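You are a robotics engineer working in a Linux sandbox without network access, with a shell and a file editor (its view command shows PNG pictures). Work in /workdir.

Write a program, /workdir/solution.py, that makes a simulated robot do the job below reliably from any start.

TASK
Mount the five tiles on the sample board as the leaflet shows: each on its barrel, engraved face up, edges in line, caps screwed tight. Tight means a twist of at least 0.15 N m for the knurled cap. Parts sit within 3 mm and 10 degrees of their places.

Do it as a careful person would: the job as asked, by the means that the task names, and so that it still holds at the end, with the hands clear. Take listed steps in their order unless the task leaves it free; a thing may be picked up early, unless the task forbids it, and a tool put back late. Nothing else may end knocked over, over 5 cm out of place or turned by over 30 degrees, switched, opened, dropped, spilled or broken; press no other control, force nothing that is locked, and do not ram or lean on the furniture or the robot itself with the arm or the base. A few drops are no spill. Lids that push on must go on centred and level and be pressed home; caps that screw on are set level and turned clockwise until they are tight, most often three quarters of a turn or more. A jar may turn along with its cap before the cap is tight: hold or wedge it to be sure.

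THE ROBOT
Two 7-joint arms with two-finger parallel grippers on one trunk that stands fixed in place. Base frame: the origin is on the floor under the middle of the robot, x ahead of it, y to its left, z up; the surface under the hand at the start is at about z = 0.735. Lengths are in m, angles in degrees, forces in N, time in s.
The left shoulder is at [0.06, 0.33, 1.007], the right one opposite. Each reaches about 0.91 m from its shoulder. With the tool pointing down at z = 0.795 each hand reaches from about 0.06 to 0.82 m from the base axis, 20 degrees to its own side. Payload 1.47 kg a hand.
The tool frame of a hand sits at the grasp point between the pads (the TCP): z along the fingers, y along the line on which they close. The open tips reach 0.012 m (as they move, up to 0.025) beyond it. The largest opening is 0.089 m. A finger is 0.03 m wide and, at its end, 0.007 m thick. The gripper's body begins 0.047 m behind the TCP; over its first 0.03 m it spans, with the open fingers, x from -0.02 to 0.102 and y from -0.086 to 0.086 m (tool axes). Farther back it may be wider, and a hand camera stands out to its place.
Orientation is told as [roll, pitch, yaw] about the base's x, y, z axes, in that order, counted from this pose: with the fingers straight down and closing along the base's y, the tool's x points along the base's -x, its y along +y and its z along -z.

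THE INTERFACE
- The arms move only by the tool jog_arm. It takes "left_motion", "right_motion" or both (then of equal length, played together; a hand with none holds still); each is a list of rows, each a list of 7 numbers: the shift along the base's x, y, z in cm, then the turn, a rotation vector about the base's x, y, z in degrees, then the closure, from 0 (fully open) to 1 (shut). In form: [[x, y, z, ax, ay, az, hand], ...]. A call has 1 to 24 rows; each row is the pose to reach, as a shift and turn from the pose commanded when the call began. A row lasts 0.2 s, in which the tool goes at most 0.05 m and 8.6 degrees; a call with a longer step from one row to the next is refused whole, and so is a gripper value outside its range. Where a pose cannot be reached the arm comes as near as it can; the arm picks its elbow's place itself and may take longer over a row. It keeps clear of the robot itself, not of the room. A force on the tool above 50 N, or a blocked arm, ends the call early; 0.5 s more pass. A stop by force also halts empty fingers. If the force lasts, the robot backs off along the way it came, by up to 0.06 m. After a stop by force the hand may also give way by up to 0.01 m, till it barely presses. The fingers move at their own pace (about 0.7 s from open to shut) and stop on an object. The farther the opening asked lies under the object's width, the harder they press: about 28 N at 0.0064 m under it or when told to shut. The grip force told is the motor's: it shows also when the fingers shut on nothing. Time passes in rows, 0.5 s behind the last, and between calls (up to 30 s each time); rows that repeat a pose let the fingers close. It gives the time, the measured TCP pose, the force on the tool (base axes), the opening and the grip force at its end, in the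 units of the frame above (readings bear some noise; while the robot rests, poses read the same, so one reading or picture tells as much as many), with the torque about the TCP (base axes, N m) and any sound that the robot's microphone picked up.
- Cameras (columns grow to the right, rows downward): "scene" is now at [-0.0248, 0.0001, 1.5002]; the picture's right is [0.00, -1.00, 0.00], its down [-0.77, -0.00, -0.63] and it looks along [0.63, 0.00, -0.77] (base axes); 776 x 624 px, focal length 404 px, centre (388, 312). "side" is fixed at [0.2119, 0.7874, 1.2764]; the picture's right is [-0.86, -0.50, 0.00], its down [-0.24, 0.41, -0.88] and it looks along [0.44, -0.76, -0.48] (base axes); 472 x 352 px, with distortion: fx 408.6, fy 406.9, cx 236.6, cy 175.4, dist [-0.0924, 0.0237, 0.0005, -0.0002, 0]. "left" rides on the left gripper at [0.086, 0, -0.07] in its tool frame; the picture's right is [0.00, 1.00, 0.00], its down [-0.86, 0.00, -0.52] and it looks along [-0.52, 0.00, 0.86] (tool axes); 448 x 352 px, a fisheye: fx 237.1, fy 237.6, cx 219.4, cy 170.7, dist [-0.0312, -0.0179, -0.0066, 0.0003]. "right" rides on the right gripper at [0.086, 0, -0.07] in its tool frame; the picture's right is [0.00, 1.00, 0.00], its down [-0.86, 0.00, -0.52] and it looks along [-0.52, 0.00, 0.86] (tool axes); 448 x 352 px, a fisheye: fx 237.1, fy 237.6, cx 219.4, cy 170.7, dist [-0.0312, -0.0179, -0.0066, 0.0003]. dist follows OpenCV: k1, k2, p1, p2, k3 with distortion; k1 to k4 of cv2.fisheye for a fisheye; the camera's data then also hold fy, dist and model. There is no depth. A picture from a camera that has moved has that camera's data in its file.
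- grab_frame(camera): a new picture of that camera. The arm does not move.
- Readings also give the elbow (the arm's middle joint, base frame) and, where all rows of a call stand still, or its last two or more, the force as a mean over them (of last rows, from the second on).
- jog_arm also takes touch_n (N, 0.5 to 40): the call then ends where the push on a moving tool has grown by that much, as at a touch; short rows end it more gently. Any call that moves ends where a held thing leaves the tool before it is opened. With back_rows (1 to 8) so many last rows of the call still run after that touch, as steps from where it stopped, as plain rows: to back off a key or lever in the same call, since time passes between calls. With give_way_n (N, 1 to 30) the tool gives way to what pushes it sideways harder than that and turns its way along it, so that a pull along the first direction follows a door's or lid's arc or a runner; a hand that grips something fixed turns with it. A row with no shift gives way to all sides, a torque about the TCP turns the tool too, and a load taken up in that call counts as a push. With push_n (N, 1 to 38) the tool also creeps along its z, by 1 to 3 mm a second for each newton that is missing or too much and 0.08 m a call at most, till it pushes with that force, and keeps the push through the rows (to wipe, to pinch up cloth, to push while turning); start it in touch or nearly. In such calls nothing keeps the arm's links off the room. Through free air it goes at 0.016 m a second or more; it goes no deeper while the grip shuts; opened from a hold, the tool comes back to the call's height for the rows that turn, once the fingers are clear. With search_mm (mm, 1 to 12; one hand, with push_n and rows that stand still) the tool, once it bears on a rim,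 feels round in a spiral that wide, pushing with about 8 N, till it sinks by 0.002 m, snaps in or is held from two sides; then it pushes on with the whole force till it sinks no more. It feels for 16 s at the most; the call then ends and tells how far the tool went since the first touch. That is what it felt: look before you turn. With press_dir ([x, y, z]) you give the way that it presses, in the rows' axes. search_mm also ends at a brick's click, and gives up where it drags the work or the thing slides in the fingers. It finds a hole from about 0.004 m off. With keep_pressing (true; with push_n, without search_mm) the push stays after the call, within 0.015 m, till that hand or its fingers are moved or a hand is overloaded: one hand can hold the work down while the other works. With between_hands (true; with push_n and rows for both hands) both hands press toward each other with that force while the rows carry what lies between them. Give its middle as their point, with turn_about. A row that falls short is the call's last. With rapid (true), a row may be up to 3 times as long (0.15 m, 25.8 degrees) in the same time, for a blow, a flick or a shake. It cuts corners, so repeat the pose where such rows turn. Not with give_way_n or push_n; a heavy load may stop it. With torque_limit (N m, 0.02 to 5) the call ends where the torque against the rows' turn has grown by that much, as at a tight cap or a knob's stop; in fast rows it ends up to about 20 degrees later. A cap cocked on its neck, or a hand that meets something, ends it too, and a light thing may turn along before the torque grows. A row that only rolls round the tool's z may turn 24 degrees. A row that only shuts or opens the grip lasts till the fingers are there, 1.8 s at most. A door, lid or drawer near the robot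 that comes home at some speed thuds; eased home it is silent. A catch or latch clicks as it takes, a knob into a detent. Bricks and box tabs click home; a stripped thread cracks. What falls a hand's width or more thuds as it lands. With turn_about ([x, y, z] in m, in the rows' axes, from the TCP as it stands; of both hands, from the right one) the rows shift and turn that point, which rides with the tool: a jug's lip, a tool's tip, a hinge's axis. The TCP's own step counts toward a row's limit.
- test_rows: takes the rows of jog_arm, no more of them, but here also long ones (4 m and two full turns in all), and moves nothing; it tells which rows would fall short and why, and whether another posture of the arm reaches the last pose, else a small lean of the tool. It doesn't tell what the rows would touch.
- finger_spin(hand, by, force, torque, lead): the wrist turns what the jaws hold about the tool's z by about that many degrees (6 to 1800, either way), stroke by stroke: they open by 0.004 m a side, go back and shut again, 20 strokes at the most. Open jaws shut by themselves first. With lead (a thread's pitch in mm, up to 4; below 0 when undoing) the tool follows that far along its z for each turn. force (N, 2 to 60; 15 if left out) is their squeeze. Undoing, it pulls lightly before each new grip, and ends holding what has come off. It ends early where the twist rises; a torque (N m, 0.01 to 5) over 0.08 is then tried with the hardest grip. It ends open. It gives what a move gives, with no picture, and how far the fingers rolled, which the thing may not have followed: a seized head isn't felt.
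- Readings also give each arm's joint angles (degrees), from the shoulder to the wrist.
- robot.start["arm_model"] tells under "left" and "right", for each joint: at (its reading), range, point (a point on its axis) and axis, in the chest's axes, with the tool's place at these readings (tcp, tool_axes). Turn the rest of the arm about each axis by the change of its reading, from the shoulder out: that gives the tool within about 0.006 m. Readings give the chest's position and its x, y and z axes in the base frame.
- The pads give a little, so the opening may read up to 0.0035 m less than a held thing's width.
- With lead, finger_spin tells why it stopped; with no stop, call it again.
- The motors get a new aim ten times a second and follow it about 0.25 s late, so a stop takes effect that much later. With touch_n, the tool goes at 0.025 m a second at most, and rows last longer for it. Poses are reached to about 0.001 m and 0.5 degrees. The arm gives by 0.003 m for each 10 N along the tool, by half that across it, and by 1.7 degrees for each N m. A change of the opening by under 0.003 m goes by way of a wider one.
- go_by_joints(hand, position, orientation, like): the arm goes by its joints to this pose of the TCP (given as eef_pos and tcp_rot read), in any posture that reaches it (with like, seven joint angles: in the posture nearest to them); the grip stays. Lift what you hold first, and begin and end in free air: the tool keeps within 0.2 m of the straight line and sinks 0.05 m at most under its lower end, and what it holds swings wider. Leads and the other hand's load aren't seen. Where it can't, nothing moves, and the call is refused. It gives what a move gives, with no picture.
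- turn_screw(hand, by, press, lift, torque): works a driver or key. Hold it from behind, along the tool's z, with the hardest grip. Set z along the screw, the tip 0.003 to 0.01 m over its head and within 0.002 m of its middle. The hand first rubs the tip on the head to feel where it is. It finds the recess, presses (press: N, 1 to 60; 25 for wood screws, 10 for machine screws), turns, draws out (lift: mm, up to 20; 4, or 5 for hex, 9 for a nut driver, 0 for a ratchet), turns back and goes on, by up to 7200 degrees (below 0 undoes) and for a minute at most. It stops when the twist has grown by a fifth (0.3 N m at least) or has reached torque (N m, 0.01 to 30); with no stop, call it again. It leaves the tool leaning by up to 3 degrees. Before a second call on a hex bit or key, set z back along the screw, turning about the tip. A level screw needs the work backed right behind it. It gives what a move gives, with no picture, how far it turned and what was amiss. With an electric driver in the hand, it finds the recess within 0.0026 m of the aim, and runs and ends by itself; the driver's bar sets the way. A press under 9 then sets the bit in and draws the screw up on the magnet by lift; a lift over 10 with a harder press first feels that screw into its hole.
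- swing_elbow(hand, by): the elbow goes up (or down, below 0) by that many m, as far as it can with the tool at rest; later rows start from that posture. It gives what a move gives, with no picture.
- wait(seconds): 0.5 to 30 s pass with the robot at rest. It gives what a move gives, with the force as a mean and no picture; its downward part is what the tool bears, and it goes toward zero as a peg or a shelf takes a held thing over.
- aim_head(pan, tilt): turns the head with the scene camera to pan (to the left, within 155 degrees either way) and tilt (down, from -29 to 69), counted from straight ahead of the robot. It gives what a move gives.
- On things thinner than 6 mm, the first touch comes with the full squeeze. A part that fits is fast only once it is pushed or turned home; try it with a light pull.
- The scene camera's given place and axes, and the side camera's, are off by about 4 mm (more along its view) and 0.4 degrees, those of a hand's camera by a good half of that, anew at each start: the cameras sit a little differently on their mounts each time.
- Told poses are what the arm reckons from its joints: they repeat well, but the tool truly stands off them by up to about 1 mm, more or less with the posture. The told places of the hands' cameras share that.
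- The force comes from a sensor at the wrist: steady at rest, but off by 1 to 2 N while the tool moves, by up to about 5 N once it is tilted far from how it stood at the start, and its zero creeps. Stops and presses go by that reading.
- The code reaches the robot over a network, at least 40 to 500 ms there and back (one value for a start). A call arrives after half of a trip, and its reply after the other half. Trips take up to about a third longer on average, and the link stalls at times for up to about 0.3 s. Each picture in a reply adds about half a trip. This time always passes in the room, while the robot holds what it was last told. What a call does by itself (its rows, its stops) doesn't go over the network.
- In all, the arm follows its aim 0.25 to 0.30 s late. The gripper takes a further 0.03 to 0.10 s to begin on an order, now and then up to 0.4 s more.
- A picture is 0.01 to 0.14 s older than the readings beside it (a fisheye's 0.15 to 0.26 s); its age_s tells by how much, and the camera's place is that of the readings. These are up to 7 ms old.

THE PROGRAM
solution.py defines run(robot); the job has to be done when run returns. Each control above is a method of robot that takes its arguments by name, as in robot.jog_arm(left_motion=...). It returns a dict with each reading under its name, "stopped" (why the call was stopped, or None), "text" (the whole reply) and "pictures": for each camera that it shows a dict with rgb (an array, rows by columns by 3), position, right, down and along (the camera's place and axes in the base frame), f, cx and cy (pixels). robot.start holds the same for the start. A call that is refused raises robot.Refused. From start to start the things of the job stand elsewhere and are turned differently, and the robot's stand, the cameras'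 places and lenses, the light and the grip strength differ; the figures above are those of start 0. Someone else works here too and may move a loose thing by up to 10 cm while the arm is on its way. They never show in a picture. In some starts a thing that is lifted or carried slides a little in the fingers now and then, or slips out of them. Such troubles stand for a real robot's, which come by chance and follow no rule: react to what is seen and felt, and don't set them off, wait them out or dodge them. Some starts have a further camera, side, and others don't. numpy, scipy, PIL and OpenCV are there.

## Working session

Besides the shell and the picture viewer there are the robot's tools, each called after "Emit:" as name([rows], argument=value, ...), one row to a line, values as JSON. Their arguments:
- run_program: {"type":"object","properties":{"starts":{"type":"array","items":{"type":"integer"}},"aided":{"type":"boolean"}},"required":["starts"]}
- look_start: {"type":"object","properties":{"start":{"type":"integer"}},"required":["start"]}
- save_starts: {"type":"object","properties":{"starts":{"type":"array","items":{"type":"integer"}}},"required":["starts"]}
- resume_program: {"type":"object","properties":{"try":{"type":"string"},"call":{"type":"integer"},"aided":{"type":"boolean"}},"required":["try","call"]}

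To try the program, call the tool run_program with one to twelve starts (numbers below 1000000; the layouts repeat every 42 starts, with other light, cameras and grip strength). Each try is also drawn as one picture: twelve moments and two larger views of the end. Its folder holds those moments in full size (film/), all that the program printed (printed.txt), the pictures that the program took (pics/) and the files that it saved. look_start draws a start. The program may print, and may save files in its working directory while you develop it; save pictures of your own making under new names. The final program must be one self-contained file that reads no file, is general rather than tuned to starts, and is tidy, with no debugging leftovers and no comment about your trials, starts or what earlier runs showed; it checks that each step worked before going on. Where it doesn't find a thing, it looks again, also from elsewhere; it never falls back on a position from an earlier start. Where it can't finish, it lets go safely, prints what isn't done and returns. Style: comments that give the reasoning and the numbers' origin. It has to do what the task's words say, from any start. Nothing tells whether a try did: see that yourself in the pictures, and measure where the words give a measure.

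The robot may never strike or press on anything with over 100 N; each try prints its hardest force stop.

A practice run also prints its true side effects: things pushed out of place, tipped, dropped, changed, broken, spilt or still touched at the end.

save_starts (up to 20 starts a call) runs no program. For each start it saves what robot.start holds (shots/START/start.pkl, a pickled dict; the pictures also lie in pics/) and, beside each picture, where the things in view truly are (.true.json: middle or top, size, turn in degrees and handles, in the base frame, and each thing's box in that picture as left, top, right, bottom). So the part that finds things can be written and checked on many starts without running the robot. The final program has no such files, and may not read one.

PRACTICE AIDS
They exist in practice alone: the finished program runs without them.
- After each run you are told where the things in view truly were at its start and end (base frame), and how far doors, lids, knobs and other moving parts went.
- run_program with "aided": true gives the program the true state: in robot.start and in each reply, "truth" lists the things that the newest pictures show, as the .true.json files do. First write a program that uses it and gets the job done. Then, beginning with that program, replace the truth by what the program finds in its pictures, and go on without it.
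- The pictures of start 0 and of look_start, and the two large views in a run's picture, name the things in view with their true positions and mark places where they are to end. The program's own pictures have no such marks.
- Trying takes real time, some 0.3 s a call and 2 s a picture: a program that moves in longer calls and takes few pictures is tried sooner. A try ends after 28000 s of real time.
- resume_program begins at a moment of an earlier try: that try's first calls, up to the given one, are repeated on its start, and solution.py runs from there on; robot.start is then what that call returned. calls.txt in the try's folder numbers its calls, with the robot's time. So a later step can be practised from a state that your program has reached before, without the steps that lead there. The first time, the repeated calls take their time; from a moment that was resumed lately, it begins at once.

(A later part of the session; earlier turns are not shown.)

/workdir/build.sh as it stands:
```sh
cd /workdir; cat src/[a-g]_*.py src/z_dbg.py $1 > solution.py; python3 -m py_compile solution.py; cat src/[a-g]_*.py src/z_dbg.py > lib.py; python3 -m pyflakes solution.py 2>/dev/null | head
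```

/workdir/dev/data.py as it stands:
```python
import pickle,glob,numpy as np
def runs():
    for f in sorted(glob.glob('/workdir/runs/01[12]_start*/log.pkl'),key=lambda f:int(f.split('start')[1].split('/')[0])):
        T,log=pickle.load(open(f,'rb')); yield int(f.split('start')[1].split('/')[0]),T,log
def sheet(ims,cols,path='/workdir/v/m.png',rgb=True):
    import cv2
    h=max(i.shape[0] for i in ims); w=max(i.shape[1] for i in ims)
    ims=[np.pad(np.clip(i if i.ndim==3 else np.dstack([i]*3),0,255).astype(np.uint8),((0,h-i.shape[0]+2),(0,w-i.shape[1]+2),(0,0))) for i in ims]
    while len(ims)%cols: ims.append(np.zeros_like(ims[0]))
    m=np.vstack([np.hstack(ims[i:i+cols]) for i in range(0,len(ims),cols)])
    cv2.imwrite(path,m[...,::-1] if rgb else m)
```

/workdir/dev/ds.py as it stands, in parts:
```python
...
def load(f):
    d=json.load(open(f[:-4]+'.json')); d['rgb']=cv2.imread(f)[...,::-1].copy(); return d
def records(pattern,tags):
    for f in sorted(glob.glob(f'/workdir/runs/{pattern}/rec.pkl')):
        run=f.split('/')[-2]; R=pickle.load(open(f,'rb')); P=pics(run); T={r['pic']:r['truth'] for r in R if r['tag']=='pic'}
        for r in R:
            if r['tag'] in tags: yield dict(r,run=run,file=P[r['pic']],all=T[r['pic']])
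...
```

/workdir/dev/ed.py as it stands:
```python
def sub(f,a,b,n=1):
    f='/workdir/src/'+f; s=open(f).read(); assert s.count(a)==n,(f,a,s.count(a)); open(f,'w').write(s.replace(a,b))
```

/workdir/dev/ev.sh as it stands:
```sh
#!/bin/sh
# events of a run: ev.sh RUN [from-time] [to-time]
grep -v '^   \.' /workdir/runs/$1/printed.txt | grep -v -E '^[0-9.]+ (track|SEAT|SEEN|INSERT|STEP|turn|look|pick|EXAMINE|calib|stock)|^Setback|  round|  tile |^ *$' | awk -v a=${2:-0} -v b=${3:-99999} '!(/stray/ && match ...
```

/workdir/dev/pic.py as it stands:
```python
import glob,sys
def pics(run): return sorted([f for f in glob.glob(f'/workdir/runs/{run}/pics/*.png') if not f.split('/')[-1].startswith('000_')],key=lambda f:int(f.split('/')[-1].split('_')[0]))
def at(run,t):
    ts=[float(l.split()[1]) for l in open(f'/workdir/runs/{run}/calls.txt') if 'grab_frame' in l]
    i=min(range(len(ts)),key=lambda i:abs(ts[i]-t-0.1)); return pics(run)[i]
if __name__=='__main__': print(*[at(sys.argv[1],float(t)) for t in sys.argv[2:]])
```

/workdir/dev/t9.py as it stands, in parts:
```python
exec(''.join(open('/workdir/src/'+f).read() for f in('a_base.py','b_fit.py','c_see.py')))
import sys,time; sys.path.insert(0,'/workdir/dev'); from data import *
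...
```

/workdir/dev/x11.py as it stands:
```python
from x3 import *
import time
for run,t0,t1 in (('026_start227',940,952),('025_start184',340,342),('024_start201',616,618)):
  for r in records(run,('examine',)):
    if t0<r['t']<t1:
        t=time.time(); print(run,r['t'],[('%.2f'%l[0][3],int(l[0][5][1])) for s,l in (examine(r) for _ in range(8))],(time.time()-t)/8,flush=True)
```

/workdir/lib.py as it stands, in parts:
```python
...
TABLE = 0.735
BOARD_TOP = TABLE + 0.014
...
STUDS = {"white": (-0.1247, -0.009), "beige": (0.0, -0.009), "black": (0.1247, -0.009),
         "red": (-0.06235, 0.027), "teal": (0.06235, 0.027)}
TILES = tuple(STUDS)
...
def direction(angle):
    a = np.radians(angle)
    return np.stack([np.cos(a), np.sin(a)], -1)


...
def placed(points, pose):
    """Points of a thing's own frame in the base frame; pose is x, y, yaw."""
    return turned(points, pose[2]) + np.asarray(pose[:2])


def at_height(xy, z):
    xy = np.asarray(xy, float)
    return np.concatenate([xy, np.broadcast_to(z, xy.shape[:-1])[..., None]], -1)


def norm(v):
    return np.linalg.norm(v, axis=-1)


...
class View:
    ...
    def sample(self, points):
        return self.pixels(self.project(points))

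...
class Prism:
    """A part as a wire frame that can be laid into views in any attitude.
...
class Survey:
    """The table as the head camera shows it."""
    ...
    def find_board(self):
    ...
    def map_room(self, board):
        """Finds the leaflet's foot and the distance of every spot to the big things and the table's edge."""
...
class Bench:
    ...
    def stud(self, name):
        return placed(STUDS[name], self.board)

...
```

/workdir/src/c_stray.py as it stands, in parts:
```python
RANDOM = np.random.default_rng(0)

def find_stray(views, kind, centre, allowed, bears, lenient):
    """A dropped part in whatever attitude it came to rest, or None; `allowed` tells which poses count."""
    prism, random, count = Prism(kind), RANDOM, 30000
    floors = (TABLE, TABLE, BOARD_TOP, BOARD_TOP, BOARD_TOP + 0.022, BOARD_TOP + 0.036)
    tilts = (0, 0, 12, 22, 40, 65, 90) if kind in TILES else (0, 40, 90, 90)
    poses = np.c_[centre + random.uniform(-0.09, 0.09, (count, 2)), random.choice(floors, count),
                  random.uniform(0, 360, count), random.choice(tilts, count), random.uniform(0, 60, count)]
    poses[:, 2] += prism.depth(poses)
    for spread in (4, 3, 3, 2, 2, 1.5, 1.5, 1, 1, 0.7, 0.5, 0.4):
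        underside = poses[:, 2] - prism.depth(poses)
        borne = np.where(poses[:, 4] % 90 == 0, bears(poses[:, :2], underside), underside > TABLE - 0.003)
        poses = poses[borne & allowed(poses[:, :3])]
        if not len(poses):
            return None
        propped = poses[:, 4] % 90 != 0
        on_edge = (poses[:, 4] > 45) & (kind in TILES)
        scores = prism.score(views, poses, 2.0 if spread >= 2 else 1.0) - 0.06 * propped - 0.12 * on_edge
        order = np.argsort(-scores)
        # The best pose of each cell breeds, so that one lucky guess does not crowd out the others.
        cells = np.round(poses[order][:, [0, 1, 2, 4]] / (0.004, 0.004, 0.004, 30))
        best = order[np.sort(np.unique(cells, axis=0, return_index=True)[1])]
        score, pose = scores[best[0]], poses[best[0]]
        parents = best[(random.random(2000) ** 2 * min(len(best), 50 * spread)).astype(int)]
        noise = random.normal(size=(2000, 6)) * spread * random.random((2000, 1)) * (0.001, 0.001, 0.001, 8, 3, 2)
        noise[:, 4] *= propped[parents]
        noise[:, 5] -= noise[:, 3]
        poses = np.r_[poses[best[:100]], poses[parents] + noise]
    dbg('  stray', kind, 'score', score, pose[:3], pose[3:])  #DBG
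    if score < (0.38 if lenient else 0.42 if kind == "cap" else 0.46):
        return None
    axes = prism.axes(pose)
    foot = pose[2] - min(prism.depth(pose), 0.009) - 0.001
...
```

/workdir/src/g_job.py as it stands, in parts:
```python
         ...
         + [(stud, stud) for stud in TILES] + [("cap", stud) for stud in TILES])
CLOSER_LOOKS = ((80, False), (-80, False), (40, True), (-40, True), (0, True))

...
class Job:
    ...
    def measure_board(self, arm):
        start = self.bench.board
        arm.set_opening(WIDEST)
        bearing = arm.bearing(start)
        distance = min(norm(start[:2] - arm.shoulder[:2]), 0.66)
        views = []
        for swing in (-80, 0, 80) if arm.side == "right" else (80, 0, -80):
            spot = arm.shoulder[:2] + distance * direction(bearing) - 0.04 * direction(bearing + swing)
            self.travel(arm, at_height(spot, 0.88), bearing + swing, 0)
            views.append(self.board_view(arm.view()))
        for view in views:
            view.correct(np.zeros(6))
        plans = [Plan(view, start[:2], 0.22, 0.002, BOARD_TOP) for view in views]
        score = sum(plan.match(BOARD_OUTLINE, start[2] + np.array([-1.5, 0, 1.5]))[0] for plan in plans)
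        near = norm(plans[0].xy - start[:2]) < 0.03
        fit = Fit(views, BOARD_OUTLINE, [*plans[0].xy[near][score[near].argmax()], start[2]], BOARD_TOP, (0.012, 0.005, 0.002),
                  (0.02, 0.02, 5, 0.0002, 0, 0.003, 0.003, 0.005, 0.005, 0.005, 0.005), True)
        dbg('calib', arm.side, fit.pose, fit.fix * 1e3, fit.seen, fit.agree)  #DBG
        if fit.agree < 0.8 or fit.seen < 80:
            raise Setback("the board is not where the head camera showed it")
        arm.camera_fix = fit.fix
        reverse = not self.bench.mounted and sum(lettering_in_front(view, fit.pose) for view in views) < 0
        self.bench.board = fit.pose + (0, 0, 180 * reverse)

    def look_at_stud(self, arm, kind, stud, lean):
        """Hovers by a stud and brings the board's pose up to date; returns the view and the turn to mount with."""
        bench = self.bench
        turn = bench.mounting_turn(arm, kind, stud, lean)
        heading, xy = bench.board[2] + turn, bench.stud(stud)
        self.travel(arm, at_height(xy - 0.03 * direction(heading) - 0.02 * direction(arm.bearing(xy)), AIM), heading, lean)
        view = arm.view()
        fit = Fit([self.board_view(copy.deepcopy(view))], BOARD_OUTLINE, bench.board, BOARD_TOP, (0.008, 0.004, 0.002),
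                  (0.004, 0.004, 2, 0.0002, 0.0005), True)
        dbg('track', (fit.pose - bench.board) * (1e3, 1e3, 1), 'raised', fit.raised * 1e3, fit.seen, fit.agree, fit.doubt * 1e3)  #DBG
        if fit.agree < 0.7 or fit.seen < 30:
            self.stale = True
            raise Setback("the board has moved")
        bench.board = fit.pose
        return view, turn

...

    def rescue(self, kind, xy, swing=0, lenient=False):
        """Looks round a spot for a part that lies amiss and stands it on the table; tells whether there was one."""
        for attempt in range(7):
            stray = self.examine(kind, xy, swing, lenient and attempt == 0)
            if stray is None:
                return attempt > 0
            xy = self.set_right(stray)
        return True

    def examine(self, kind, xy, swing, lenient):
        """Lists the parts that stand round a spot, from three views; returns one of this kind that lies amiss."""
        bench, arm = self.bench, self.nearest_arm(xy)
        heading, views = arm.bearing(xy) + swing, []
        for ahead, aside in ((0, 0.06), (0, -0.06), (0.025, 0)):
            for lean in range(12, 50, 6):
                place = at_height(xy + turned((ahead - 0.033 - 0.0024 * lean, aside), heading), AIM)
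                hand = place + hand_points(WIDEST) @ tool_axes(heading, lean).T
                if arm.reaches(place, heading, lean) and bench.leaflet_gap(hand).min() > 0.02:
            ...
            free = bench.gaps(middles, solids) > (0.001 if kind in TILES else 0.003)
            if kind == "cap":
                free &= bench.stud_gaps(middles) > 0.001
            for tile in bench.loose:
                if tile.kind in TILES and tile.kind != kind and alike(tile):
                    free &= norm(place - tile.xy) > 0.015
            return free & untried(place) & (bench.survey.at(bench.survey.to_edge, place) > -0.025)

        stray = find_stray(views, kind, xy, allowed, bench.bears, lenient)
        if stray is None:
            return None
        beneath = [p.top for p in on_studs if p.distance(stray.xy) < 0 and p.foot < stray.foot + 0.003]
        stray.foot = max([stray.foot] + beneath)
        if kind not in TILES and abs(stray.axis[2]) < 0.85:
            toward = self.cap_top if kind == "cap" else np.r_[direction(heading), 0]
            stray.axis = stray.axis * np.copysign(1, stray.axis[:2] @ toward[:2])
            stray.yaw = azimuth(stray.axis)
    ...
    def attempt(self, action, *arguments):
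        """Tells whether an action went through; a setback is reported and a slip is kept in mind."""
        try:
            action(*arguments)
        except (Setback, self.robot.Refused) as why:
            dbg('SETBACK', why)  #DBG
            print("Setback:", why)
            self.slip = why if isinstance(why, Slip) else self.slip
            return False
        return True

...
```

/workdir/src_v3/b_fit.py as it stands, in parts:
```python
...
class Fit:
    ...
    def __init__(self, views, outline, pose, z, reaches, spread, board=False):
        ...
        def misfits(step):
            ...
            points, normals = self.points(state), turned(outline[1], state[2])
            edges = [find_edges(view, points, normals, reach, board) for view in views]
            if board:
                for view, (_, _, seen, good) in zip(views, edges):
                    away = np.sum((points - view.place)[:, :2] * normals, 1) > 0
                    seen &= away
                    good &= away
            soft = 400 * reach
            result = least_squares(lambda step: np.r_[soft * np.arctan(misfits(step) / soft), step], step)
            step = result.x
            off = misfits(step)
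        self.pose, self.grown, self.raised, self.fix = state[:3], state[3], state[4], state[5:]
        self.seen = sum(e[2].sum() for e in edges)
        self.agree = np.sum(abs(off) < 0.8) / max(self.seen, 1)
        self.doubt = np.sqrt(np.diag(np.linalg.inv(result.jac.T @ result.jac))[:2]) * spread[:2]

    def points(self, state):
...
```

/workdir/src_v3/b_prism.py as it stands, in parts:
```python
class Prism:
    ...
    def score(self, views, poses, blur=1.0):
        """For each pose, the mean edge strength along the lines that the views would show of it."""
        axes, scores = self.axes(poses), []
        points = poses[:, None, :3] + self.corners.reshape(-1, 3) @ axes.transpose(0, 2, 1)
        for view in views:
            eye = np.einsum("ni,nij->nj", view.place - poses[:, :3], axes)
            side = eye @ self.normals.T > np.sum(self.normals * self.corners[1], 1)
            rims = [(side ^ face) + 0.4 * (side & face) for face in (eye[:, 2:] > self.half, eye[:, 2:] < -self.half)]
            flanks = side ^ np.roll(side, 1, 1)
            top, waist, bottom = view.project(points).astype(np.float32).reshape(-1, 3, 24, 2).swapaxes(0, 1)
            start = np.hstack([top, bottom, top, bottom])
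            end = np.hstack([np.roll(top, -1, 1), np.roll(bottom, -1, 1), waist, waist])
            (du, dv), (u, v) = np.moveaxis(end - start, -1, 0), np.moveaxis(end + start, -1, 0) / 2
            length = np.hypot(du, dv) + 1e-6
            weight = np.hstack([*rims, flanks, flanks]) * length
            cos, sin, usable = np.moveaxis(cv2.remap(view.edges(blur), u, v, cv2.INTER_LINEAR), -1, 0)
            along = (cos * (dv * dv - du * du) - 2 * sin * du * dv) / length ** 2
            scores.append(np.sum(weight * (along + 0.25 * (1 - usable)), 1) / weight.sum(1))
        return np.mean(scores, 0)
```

```bash
cd /workdir && rm -rf src_v4 && cp -r src src_v4 && cd dev && python3 - <<'E'
from ed import sub
sub('c_stray.py','def find_stray(views, kind, centre, allowed, bears, lenient):','''def first_guesses(kind, centre, studs, count=30000):
    """Random poses round a spot, with the height of what the part rests on in place of its middle's."""
    floors = (TABLE, TABLE, BOARD_TOP, BOARD_TOP, BOARD_TOP + 0.022, BOARD_TOP + 0.036)
    tilts = (0, 0, 12, 22, 40, 65, 90) if kind in TILES else (0, 40, 90, 90)
    poses = np.c_[centre + RANDOM.uniform(-0.09, 0.09, (count, 2)), RANDOM.choice(floors, count),
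                  RANDOM.uniform(0, 360, count), RANDOM.choice(tilts, count), RANDOM.uniform(0, 60, count)]
    studs = [stud for stud in studs if norm(stud - centre) < 0.11]
    if kind not in TILES or not studs:
        return poses
    leaning = poses.copy()
    away = direction(poses[:, 3] + RANDOM.normal(0, 25, count)) * RANDOM.uniform(0.006, 0.03, (count, 1))
    leaning[:, :3] = at_height(RANDOM.choice(studs, count) + away, RANDOM.choice(floors[1:4], count))
    leaning[:, 4] = RANDOM.uniform(30, 85, count)
    return np.r_[poses, leaning]


def find_stray(views, kind, poses, allowed, bears, lenient):''')
sub('c_stray.py','''    prism, random, count = Prism(kind), RANDOM, 30000
    floors = (TABLE, TABLE, BOARD_TOP, BOARD_TOP, BOARD_TOP + 0.022, BOARD_TOP + 0.036)
    tilts = (0, 0, 12, 22, 40, 65, 90) if kind in TILES else (0, 40, 90, 90)
    poses = np.c_[centre + random.uniform(-0.09, 0.09, (count, 2)), random.choice(floors, count),
                  random.uniform(0, 360, count), random.choice(tilts, count), random.uniform(0, 60, count)]
''','''    prism = Prism(kind)
''')
sub('c_stray.py','(random.random(2000)','(RANDOM.random(2000)')
sub('c_stray.py','random.normal(size=(2000, 6)) * spread * random.random(','RANDOM.normal(size=(2000, 6)) * spread * RANDOM.random(')
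sub('g_job.py','find_stray(views, kind, xy, allowed,','find_stray(views, kind, first_guesses(kind, xy, map(bench.stud, STUDS)), allowed,')
E
cd .. && sh build.sh && cd dev && python3 x11.py
```

```text
Traceback (most recent call last):
  File "/workdir/dev/x11.py", line 6, in <module>
    t=time.time(); print(run,r['t'],[('%.2f'%l[0][3],int(l[0][5][1])) for s,l in (examine(r) for _ in range(8))],(time.time()-t)/8,flush=True)
                                                                                 ^^^^^^^^^^^^^^^^^^^^^^^^^^^^^^
  File "/workdir/dev/x11.py", line 6, in <genexpr>
    t=time.time(); print(run,r['t'],[('%.2f'%l[0][3],int(l[0][5][1])) for s,l in (examine(r) for _ in range(8))],(time.time()-t)/8,flush=True)
                                                                                  ~~~~~~~^^^
  File "/workdir/dev/x3.py", line 28, in examine
    log.clear(); s=job.examine(r["kind"],r["centre"],0,False)
                   ~~~~~~~~~~~^^^^^^^^^^^^^^^^^^^^^^^^^^^^^^^
  File "/workdir/lib.py", line 1423, in examine
    stray = find_stray(views, kind, first_guesses(kind, xy, map(bench.stud, STUDS)), allowed, bench.bears, lenient)
  File "/workdir/lib.py", line 532, in find_stray
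    scores = prism.score(views, poses, 2.0 if spread >= 2 else 1.0) - 0.06 * propped - 0.12 * on_edge
             ~~~~~~~~~~~^^^^^^^^^^^^^^^^^^^^^^^^^^^^^^^^^^^^^^^^^^^
  File "/workdir/lib.py", line 277, in score
    cos, sin, usable = np.moveaxis(cv2.remap(view.edges(blur), u, v, cv2.INTER_LINEAR), -1, 0)
                                   ~~~~~~~~~^^^^^^^^^^^^^^^^^^^^^^^^^^^^^^^^^^^^^^^^^^
cv2.error: OpenCV(4.12.0) /io/opencv/modules/imgproc/src/imgwarp.cpp:1713: error: (-215:Assertion failed) dst.cols < SHRT_MAX && dst.rows < SHRT_MAX && src.cols < SHRT_MAX && src.rows < SHRT_MAX in function 'remap'
```

```bash
cd /workdir/dev && python3 - <<'E'
from ed import sub
sub('b_prism.py','''        axes, scores = self.axes(poses), []
''','''        if len(poses) > 10000:
            return np.concatenate([self.score(views, half, blur) for half in np.array_split(poses, 2)])
        axes, scores = self.axes(poses), []
''')
E
cd .. && sh build.sh && cd dev && python3 x11.py
```

```text
026_start227 943.2 [('0.55', 70), ('0.54', 70), ('0.55', 70), ('0.54', 70), ('0.55', 70), ('0.55', 70), ('0.55', 70), ('0.55', 70)] 2.444929599761963
026_start227 949.5 [('0.53', 69), ('0.47', 69), ('0.48', 69), ('0.53', 69), ('0.41', 69), ('0.53', 69), ('0.53', 69), ('0.53', 69)] 3.351730614900589
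025_start184 341.3 [('0.63', 90), ('0.56', 90), ('0.63', 90), ('0.45', 90), ('0.63', 90), ('0.63', 90), ('0.56', 90), ('0.31', 90)] 1.6217505931854248
024_start201 616.8 [('0.50', 90), ('0.27', 0), ('0.57', 90), ('0.55', 90), ('0.42', 90), ('0.57', 90), ('0.27', 0), ('0.50', 90)] 2.997601568698883
```

```bash
cd /workdir/dev && cat ds.py && (timeout 560 python3 x3.py 026 tile > /tmp/t026.txt 2>&1 & timeout 560 python3 x3.py 025 tile > /tmp/t025.txt 2>&1; wait); wc -l /tmp/t02*.txt; awk '$4+0>=0.36' /tmp/t026.txt /tmp/t025.txt | cut -c1-150
```

```text
import pickle,glob,sys,json,cv2,numpy as np
sys.path.insert(0,'/workdir/dev'); sys.path.insert(0,'/workdir')
from data import sheet
from pic import pics
def load(f):
    d=json.load(open(f[:-4]+'.json')); d['rgb']=cv2.imread(f)[...,::-1].copy(); return d
def records(pattern,tags):
    for f in sorted(glob.glob(f'/workdir/runs/{pattern}/rec.pkl')):
        run=f.split('/')[-2]; R=pickle.load(open(f,'rb')); P=pics(run); T={r['pic']:r['truth'] for r in R if r['tag']=='pic'}
        for r in R:
            if r['tag'] in tags: yield dict(r,run=run,file=P[r['pic']],all=T[r['pic']])
def strays():
    G={}
    for r in records('019_start*',('stray',)): G.setdefault((r['run'],r['n']),[]).append(r)
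    return list(G.values())
0 /tmp/t025.txt
0 /tmp/t026.txt
0 total
```

```bash
cd /workdir/dev && (timeout 570 python3 x3.py '026*' tile > /tmp/t026.txt 2>&1 & timeout 570 python3 x3.py '025*' tile > /tmp/t025.txt 2>&1; wait); wc -l /tmp/t02*.txt; awk '$4+0>=0.36' /tmp/t026.txt /tmp/t025.txt | cut -c1-150
```

```text
  137 /tmp/t025.txt
  144 /tmp/t026.txt
  281 total
start223 825 teal 0.50 [0.536 0.108 0.767] 27 [([0.537, 0.107, 0.767], 31)]
start225 784 red 0.74 [0.717 0.297 0.748] 19 [([0.717, 0.296, 0.747], 19)]
start225 807 red 0.79 [0.716 0.297 0.749] 21 [([0.716, 0.297, 0.747], 18)]
start226 480 beige 0.39 [0.653 0.207 0.762] 79 []
start226 506 beige 0.44 [0.658 0.264 0.77 ] 70 []
start226 628 red 0.77 [0.502 0.218 0.748] 19 [([0.501, 0.217, 0.746], 16)]
start226 647 red 0.78 [0.5   0.217 0.747] 12 [([0.499, 0.216, 0.746], 16)]
start226 681 red 0.78 [0.499 0.216 0.748] 16 [([0.499, 0.216, 0.746], 16)]
start227 405 white 0.82 [0.534 0.183 0.754] 0 [([0.536, 0.183, 0.753], 180)]
start227 499 white 0.83 [0.468 0.051 0.741] 0 [([0.469, 0.051, 0.739], 0)]
start227 910 teal 0.58 [0.486 0.344 0.769] 39 [([0.487, 0.343, 0.768], 35)]
start227 943 teal 0.55 [0.46  0.321 0.775] 70 [([0.461, 0.32, 0.775], 70)]
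start227 950 teal 0.52 [0.46  0.322 0.776] 70 [([0.461, 0.32, 0.775], 70)]
start227 1011 teal 0.51 [0.46  0.321 0.776] 69 [([0.461, 0.32, 0.775], 70)]
start227 1019 teal 0.54 [0.46  0.321 0.776] 70 [([0.461, 0.32, 0.775], 70)]
start227 1025 teal 0.59 [0.46  0.321 0.776] 70 [([0.461, 0.32, 0.775], 70)]
start227 1064 teal 0.43 [0.458 0.321 0.775] 69 []
start227 1095 teal 0.38 [0.566 0.189 0.762] 90 []
start227 1178 teal 0.43 [0.625 0.228 0.803] 45 []
start227 1196 teal 0.39 [0.619 0.385 0.796] 45 []
start229 557 black 0.39 [0.523 0.115 0.765] 59 []
start229 566 black 0.62 [0.468 0.316 0.762] 21 [([0.468, 0.315, 0.761], 18)]
start231 600 black 0.59 [0.527 0.044 0.756] 1 []
start231 607 black 0.69 [0.527 0.044 0.753] 0 [([0.527, 0.045, 0.753], 0)]
start231 746 teal 0.56 [ 0.456 -0.012  0.741] 2 []
start232 460 beige 0.50 [0.57  0.181 0.763] 20 []
start232 608 teal 0.75 [0.657 0.336 0.753] 0 [([0.657, 0.337, 0.753], 0)]
start232 672 teal 0.47 [0.502 0.312 0.747] -5 []
start237 442 black 0.64 [ 0.473 -0.374  0.762] 90 [([0.473, -0.375, 0.762], 90)]
start237 493 black 0.66 [ 0.454 -0.157  0.762] 90 [([0.454, -0.158, 0.762], 90)]
start238 434 beige 0.63 [ 0.519 -0.222  0.763] 90 [([0.52, -0.221, 0.762], 90)]
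start171 278 white 0.64 [0.493 0.376 0.762] 90 [([0.494, 0.376, 0.762], 90)]
start180 529 red 0.86 [0.441 0.474 0.738] 0 [([0.442, 0.473, 0.739], 180)]
start180 625 red 0.70 [0.511 0.117 0.752] 0 [([0.512, 0.116, 0.753], 180)]
start180 644 red 0.84 [0.512 0.166 0.753] 0 [([0.513, 0.165, 0.753], 180)]
start184 310 white 0.66 [0.436 0.487 0.741] 0 [([0.409, 0.6, 0.762], 90)]
start184 341 white 0.63 [0.409 0.601 0.762] 90 [([0.409, 0.6, 0.762], 90)]
start184 504 black 0.67 [ 0.538 -0.345  0.76 ] 90 [([0.539, -0.345, 0.762], 90)]
start186 540 black 0.59 [ 0.568 -0.056  0.762] 20 [([0.569, -0.055, 0.76], 17)]
start188 810 teal 0.71 [ 0.637 -0.039  0.753] 0 [([0.638, -0.038, 0.753], 0)]
start188 830 teal 0.63 [ 0.577 -0.04   0.748] 23 [([0.578, -0.039, 0.748], 20)]
start188 850 teal 0.65 [ 0.578 -0.04   0.747] 18 [([0.578, -0.04, 0.748], 19)]
start191 609 black 0.44 [0.438 0.061 0.759] 19 [([0.438, 0.06, 0.76], 16)]
start191 625 black 0.56 [0.438 0.061 0.76 ] 14 [([0.438, 0.06, 0.76], 16)]
start201 479 beige 0.87 [0.606 0.118 0.754] 0 [([0.607, 0.119, 0.753], 0)]
start201 633 teal 0.71 [0.528 0.054 0.753] 0 [([0.529, 0.054, 0.753], 180)]
start201 707 teal 0.65 [ 0.481 -0.203  0.761] 90 [([0.481, -0.202, 0.762], 90)]
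start203 478 beige 0.59 [ 0.584 -0.299  0.747] -9 []
start203 618 red 0.74 [0.619 0.3   0.739] 4 []
start204 478 white 0.74 [0.55  0.148 0.755] 0 [([0.551, 0.146, 0.753], 0)]
start205 1048 white 0.83 [0.434 0.135 0.769] 1 [([0.434, 0.135, 0.767], 0)]
start206 440 white 0.66 [0.476 0.31  0.763] 90 [([0.477, 0.31, 0.762], 90)]
start207 454 black 0.63 [ 0.383 -0.055  0.762] 90 [([0.383, -0.054, 0.762], 90)]
start207 649 red 0.70 [0.491 0.325 0.761] 90 [([0.491, 0.325, 0.762], 90)]
start207 1960 red 0.54 [0.486 0.062 0.755] 0 [([0.487, 0.063, 0.753], 0)]
```

```bash
cd /workdir && W=170 sh dev/ev.sh 026_start232 430 520; echo; W=170 sh dev/ev.sh 026_start226 460 540; cd dev; python3 - <<'E'
from ds import *
for run,t in (('026_start232',460),('026_start226',506),('026_start226',480),('026_start232',672)):
  for r in records(run,('examine',)):
    if abs(r['t']-t)<1: print(run,t,r['centre'],r['file'],[(x['name'],x['centre'],x['tilt']) for x in r['all'] if 'tile' in x['name']], r['mounted'])
E
```

```text
DROP MODE {('short barrel', 'beige'), ('cap', 'white'), ('cap', 'red'), ('beige', 'beige'), ('tall barrel', 'red'), ('cap', 'beige'), ('teal', 'teal')}
459.7   stray beige score 0.521 [0.5724 0.1797 0.7638] [231.80 19.46 -25.96]
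459.7 GRASP left beige [0.5724 0.1797] 0.754 [-0.2060 -0.2618 0.9429] swing 40.838 lean 0 width 0.054 gap 0.018
476.7 put down beige [0.4650 0.1400] lean 0 above 5.751 [-25.00 26.70 48.40 131.80 -35.30 34.90 25.00]  the force on the tool changed by as muc
507.1 SEARCH sink 15.200 err [-0.2480 0.5232] relative [-0.4740 0.3326]
All done.

DROP MODE {('beige', 'beige'), ('cap', 'white'), ('cap', 'red'), ('short barrel', 'black'), ('cap', 'beige'), ('tall barrel', 'teal'), ('red', 'red')}
All done.
026_start232 460 [0.60861901 0.07687096] /workdir/runs/026_start232/pics/346_left.png [('white tile', [0.597, 0.326, 0.767], 0), ('red tile', [0.466, 0.505, 0.739], 0), ('beige tile', [0.572, 0.181, 0.761], 18), ('teal tile', [0.685, 0.519, 0.739], 0), ('black tile', [0.53, -0.089, 0.739], 0)] [('short barrel', 'white'), ('short barrel', 'beige'), ('short barrel', 'black'), ('tall barrel', 'red'), ('tall barrel', 'teal'), ('white', 'white')]
026_start226 506 [0.59121197 0.31295818] /workdir/runs/026_start226/pics/379_left.png [('white tile', [0.604, 0.063, 0.767], 0), ('red tile', [0.404, 0.377, 0.739], 0), ('beige tile', [0.456, -0.145, 0.739], 0), ('teal tile', [0.436, 0.487, 0.739], 0), ('black tile', [0.608, -0.333, 0.739], 0)] [('short barrel', 'white'), ('short barrel', 'beige'), ('short barrel', 'black'), ('tall barrel', 'red'), ('tall barrel', 'teal'), ('white', 'white')]
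026_start226 480 [0.59352549 0.1879796 ] /workdir/runs/026_start226/pics/362_left.png [('white tile', [0.604, 0.063, 0.767], 0), ('red tile', [0.404, 0.377, 0.739], 0), ('beige tile', [0.456, -0.145, 0.739], 0), ('teal tile', [0.436, 0.487, 0.739], 0), ('black tile', [0.608, -0.333, 0.739], 0)] [('short barrel', 'white'), ('short barrel', 'beige'), ('short barrel', 'black'), ('tall barrel', 'red'), ('tall barrel', 'teal'), ('white', 'white')]
026_start232 672 [0.60648927 0.3266227 ] /workdir/runs/026_start232/pics/491_left.png [('white tile', [0.598, 0.326, 0.767], 0), ('red tile', [0.634, 0.265, 0.781], 0), ('beige tile', [0.598, 0.202, 0.767], 0), ('teal tile', [0.498, 0.312, 0.739], 0), ('black tile', [0.598, 0.078, 0.767], 0)] [('short barrel', 'white'), ('short barrel', 'beige'), ('short barrel', 'black'), ('tall barrel', 'red'), ('tall barrel', 'teal'), ('white', 'white'), ('beige', 'beige'), ('black', 'black'), ('red', 'red')]
```

```bash
cd /workdir/dev && python3 - <<'E'
from ed import sub
sub('g_job.py','CLOSER_LOOKS = ((80, False), (-80, False), (40, True), (-40, True), (0, True))','USUAL, THOROUGH, LENIENT = range(3)\nCLOSER_LOOKS = ((80, THOROUGH), (-80, THOROUGH), (0, THOROUGH), (40, LENIENT), (-40, LENIENT), (0, LENIENT))')
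sub('g_job.py','def rescue(self, kind, xy, swing=0, lenient=False):','def rescue(self, kind, xy, swing=0, manner=USUAL):')
sub('g_job.py','self.examine(kind, xy, swing, lenient and attempt == 0)','self.examine(kind, xy, swing, min(manner, THOROUGH) if attempt else manner)')
sub('g_job.py','def examine(self, kind, xy, swing, lenient):','def examine(self, kind, xy, swing, manner):')
sub('g_job.py','''        stray = find_stray(views, kind, first_guesses(kind, xy, map(bench.stud, STUDS)), allowed, bench.bears, lenient)
''','''        guesses = first_guesses(kind, xy, [bench.stud(name) for name in STUDS if manner != USUAL])
        stray = find_stray(views, kind, guesses, allowed, bench.bears, manner == LENIENT)
''')
sub('g_job.py','except (Setback, self.robot.Refused) as why:','except (Setback, self.robot.Refused, ValueError, cv2.error) as why:')
sub('g_job.py',", fit.agree, fit.doubt * 1e3)",", fit.agree)")
sub('b_fit.py','''        self.doubt = np.sqrt(np.diag(np.linalg.inv(result.jac.T @ result.jac))[:2]) * spread[:2]
''','')
sub('b_fit.py','''            result = least_squares(lambda step: np.r_[soft * np.arctan(misfits(step) / soft), step], step)
            step = result.x
''','''            step = least_squares(lambda step: np.r_[soft * np.arctan(misfits(step) / soft), step], step).x
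''')
E
sed -i 's/r\["centre"\],0,False)/r["centre"],0,1)/' x3.py; cd .. && sh build.sh && cd dev && python3 x11.py; grep -n "doubt\b" ../src/*.py
```

```text
026_start227 943.2 [('0.55', 70), ('0.54', 70), ('0.55', 70), ('0.54', 70), ('0.55', 70), ('0.55', 70), ('0.55', 70), ('0.55', 70)] 2.7042351365089417
026_start227 949.5 [('0.53', 69), ('0.47', 69), ('0.48', 69), ('0.53', 69), ('0.41', 69), ('0.53', 69), ('0.53', 69), ('0.53', 69)] 3.8467357456684113
025_start184 341.3 [('0.63', 90), ('0.56', 90), ('0.63', 90), ('0.45', 90), ('0.63', 90), ('0.63', 90), ('0.56', 90), ('0.31', 90)] 1.800146073102951
024_start201 616.8 [('0.50', 90), ('0.27', 0), ('0.57', 90), ('0.55', 90), ('0.42', 90), ('0.57', 90), ('0.27', 0), ('0.50', 90)] 3.2120968997478485
```

```bash
cd /workdir && ls start0/pics runs/026_start235 runs/026_start235/film | head -50; cat runs/023_*/printed.txt | grep -E "TWIST|DOWN" | head -40
```

```text
runs/026_start235:
calls.txt
film
film.png
pics
printed.txt
rec.pkl
solution.py

runs/026_start235/film:
00_0s.png
01_68s.png
02_122s.png
03_243s.png
04_464s.png
05_669s.png
06_823s.png
07_1134s.png
08_1553s.png
09_1941s.png
10_2152s.png
11_2311s.png

start0/pics:
000_left.json
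000_left.png
000_right.json
000_right.png
000_scene.json
000_scene.png
000_side.json
000_side.png
383.4 DOWN white 1448
424.2 TWIST white 1450 0.240
496.2 DOWN beige 1442
535.7 TWIST beige 1450 0.210
618.6 DOWN black 1444
659.7 TWIST black 1450 0.270
733.4 DOWN red 1466
772.5 TWIST red 1450 0.200
880.0 DOWN teal 1456
920.7 TWIST teal 1450 0.210
472.1 DOWN white 1468
511.1 TWIST white 1450 0.189
550.3 TWIST white 1450 0.190
628.7 DOWN beige 1473
666.0 TWIST beige 1450 0.230
871.8 DOWN black 1443
943.1 TWIST black 1450 0.239
1024.1 DOWN red 1463
1068.2 TWIST red 1450 0.210
1173.8 DOWN teal 1457
1212.2 TWIST teal 1450 0.230
```

```bash
cd /workdir && ls shots | wc -l && ls shots/5 shots/5/pics && python3 - <<'E'
import json,glob,cv2,numpy as np
t=json.load(open(glob.glob('shots/5/pics/*scene.true.json')[0]))
print(json.dumps(t)[:1500])
ims=[]
for s in sorted(int(d.split('/')[-1]) for d in glob.glob('shots/*'))[:42]:
    f=glob.glob(f'shots/{s}/pics/*scene.true.json')[0]; t=json.load(open(f)); t=t['things'] if isinstance(t,dict) and 'things' in t else t
    L=[x for x in t if 'leaflet' in x['name']]
    im=cv2.imread(f.replace('.true.json','.png'))
    if not L: print(s,'none'); continue
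    l,tp,r,b=[int(v) for v in L[0]['box']]
    ims.append(cv2.resize(im[max(tp,0):b,max(l,0):r],(300,150),interpolation=cv2.INTER_CUBIC))
while len(ims)%6: ims.append(np.zeros_like(ims[0]))
cv2.imwrite('v/m.png',np.vstack([np.hstack(ims[i:i+6]) for i in range(0,len(ims),6)]))
E
```

```text
40
shots/5:
pics
start.pkl

shots/5/pics:
000_left.json
000_left.png
000_left.true.json
000_right.json
000_right.png
000_right.true.json
000_scene.json
000_scene.png
000_scene.true.json
000_side.json
000_side.png
000_side.true.json
{"time_s": 0.0, "things": [{"name": "grey sample board", "centre": [0.589, 0.154, 0.763], "size": [0.34, 0.136, 0.057], "yaw": -85.0, "tilt": 0, "foot_top_z": [0.735, 0.792], "box": [297, 285, 423, 327]}, {"name": "short barrel", "centre": [0.552, 0.374, 0.742], "size": [0.024, 0.024, 0.014], "yaw": 17.0, "tilt": 0, "foot_top_z": [0.735, 0.749], "box": [276, 303, 286, 313]}, {"name": "white tile", "centre": [0.734, 0.173, 0.739], "size": [0.062, 0.054, 0.008], "yaw": 95.0, "tilt": 0, "foot_top_z": [0.735, 0.743], "box": [353, 263, 373, 277]}, {"name": "tall barrel", "centre": [0.47, 0.459, 0.749], "size": [0.024, 0.024, 0.028], "yaw": 23.0, "tilt": 0, "foot_top_z": [0.735, 0.763], "box": [234, 321, 246, 334]}, {"name": "red tile", "centre": [0.779, 0.428, 0.739], "size": [0.062, 0.054, 0.008], "yaw": 134.0, "tilt": 0, "foot_top_z": [0.735, 0.743], "box": [284, 246, 296, 260]}, {"name": "short barrel", "centre": [0.447, 0.059, 0.742], "size": [0.024, 0.024, 0.014], "yaw": 66.0, "tilt": 0, "foot_top_z": [0.735, 0.749], "box": [384, 346, 394, 357]}, {"name": "beige tile", "centre": [0.524, -0.288, 0.739], "size": [0.062, 0.054, 0.008], "yaw": -104.0, "tilt": 0, "foot_top_z": [0.735, 0.743], "box": [512, 331, 536, 351]}, {"name": "tall barrel", "centre": [0.71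, -0.04, 0.749], "size": [0.024, 0.024, 0.028], "yaw": 37.0, "tilt": 0, "foot_top_z": [0.735, 0.763], "box": [428, 273, 437, 285]}, {"name": "teal tile", "centre": [0.621, 0.463, 0.739], "size": [0.062, 0.054, 0.008], "yaw":
0 none
1 none
2 none
3 none
4 none
5 none
6 none
7 none
8 none
9 none
10 none
11 none
12 none
13 none
14 none
15 none
16 none
17 none
18 none
19 none
20 none
21 none
22 none
23 none
24 none
25 none
26 none
27 none
28 none
29 none
30 none
31 none
32 none
33 none
34 none
35 none
36 none
37 none
38 none
39 noneTraceback (most recent call last):
  File "<stdin>", line 13, in <module>
    return _nx.concatenate(arrs, 0, dtype=dtype, casting=casting)
           ~~~~~~~~~~~~~~~^^^^^^^^^^^^^^^^^^^^^^^^^^^^^^^^^^^^^^^
ValueError: need at least one array to concatenate
```

```bash
cd /workdir && python3 - <<'E'
import json,glob,cv2,numpy as np,pickle,sys
sys.path.insert(0,'/workdir'); import lib
from lib import *
t=json.load(open(glob.glob('shots/5/pics/*scene.true.json')[0]))
print(sorted({x['name'] for x in t['things']}), [k for k in t])
ims=[]
for s in range(40):
    st=pickle.load(open(f'shots/{s}/start.pkl','rb')); v=View(st['pictures']['scene']); sv=Survey(v); b=sv.find_board()
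    try: sv.map_room(b)
    except Exception as e: print(s,e); continue
    u,z=np.meshgrid(np.linspace(0.22,-0.22,300),np.linspace(0.30,0,200))
    pts=at_height(placed(np.stack([0.4*z,u],-1),sv.leaflet),TABLE+z)
    ims.append(v.sample(pts)[0][...,::-1].astype(np.uint8))
while len(ims)%6: ims.append(np.zeros_like(ims[0]))
cv2.imwrite('v/m.png',np.vstack([np.hstack(ims[i:i+6]) for i in range(0,len(ims),6)]))
E
```

```text
['beige tile', 'black tile', 'grey sample board', 'knurled cap', 'red tile', 'short barrel', 'tall barrel', 'teal tile', 'white tile'] ['time_s', 'things']
```

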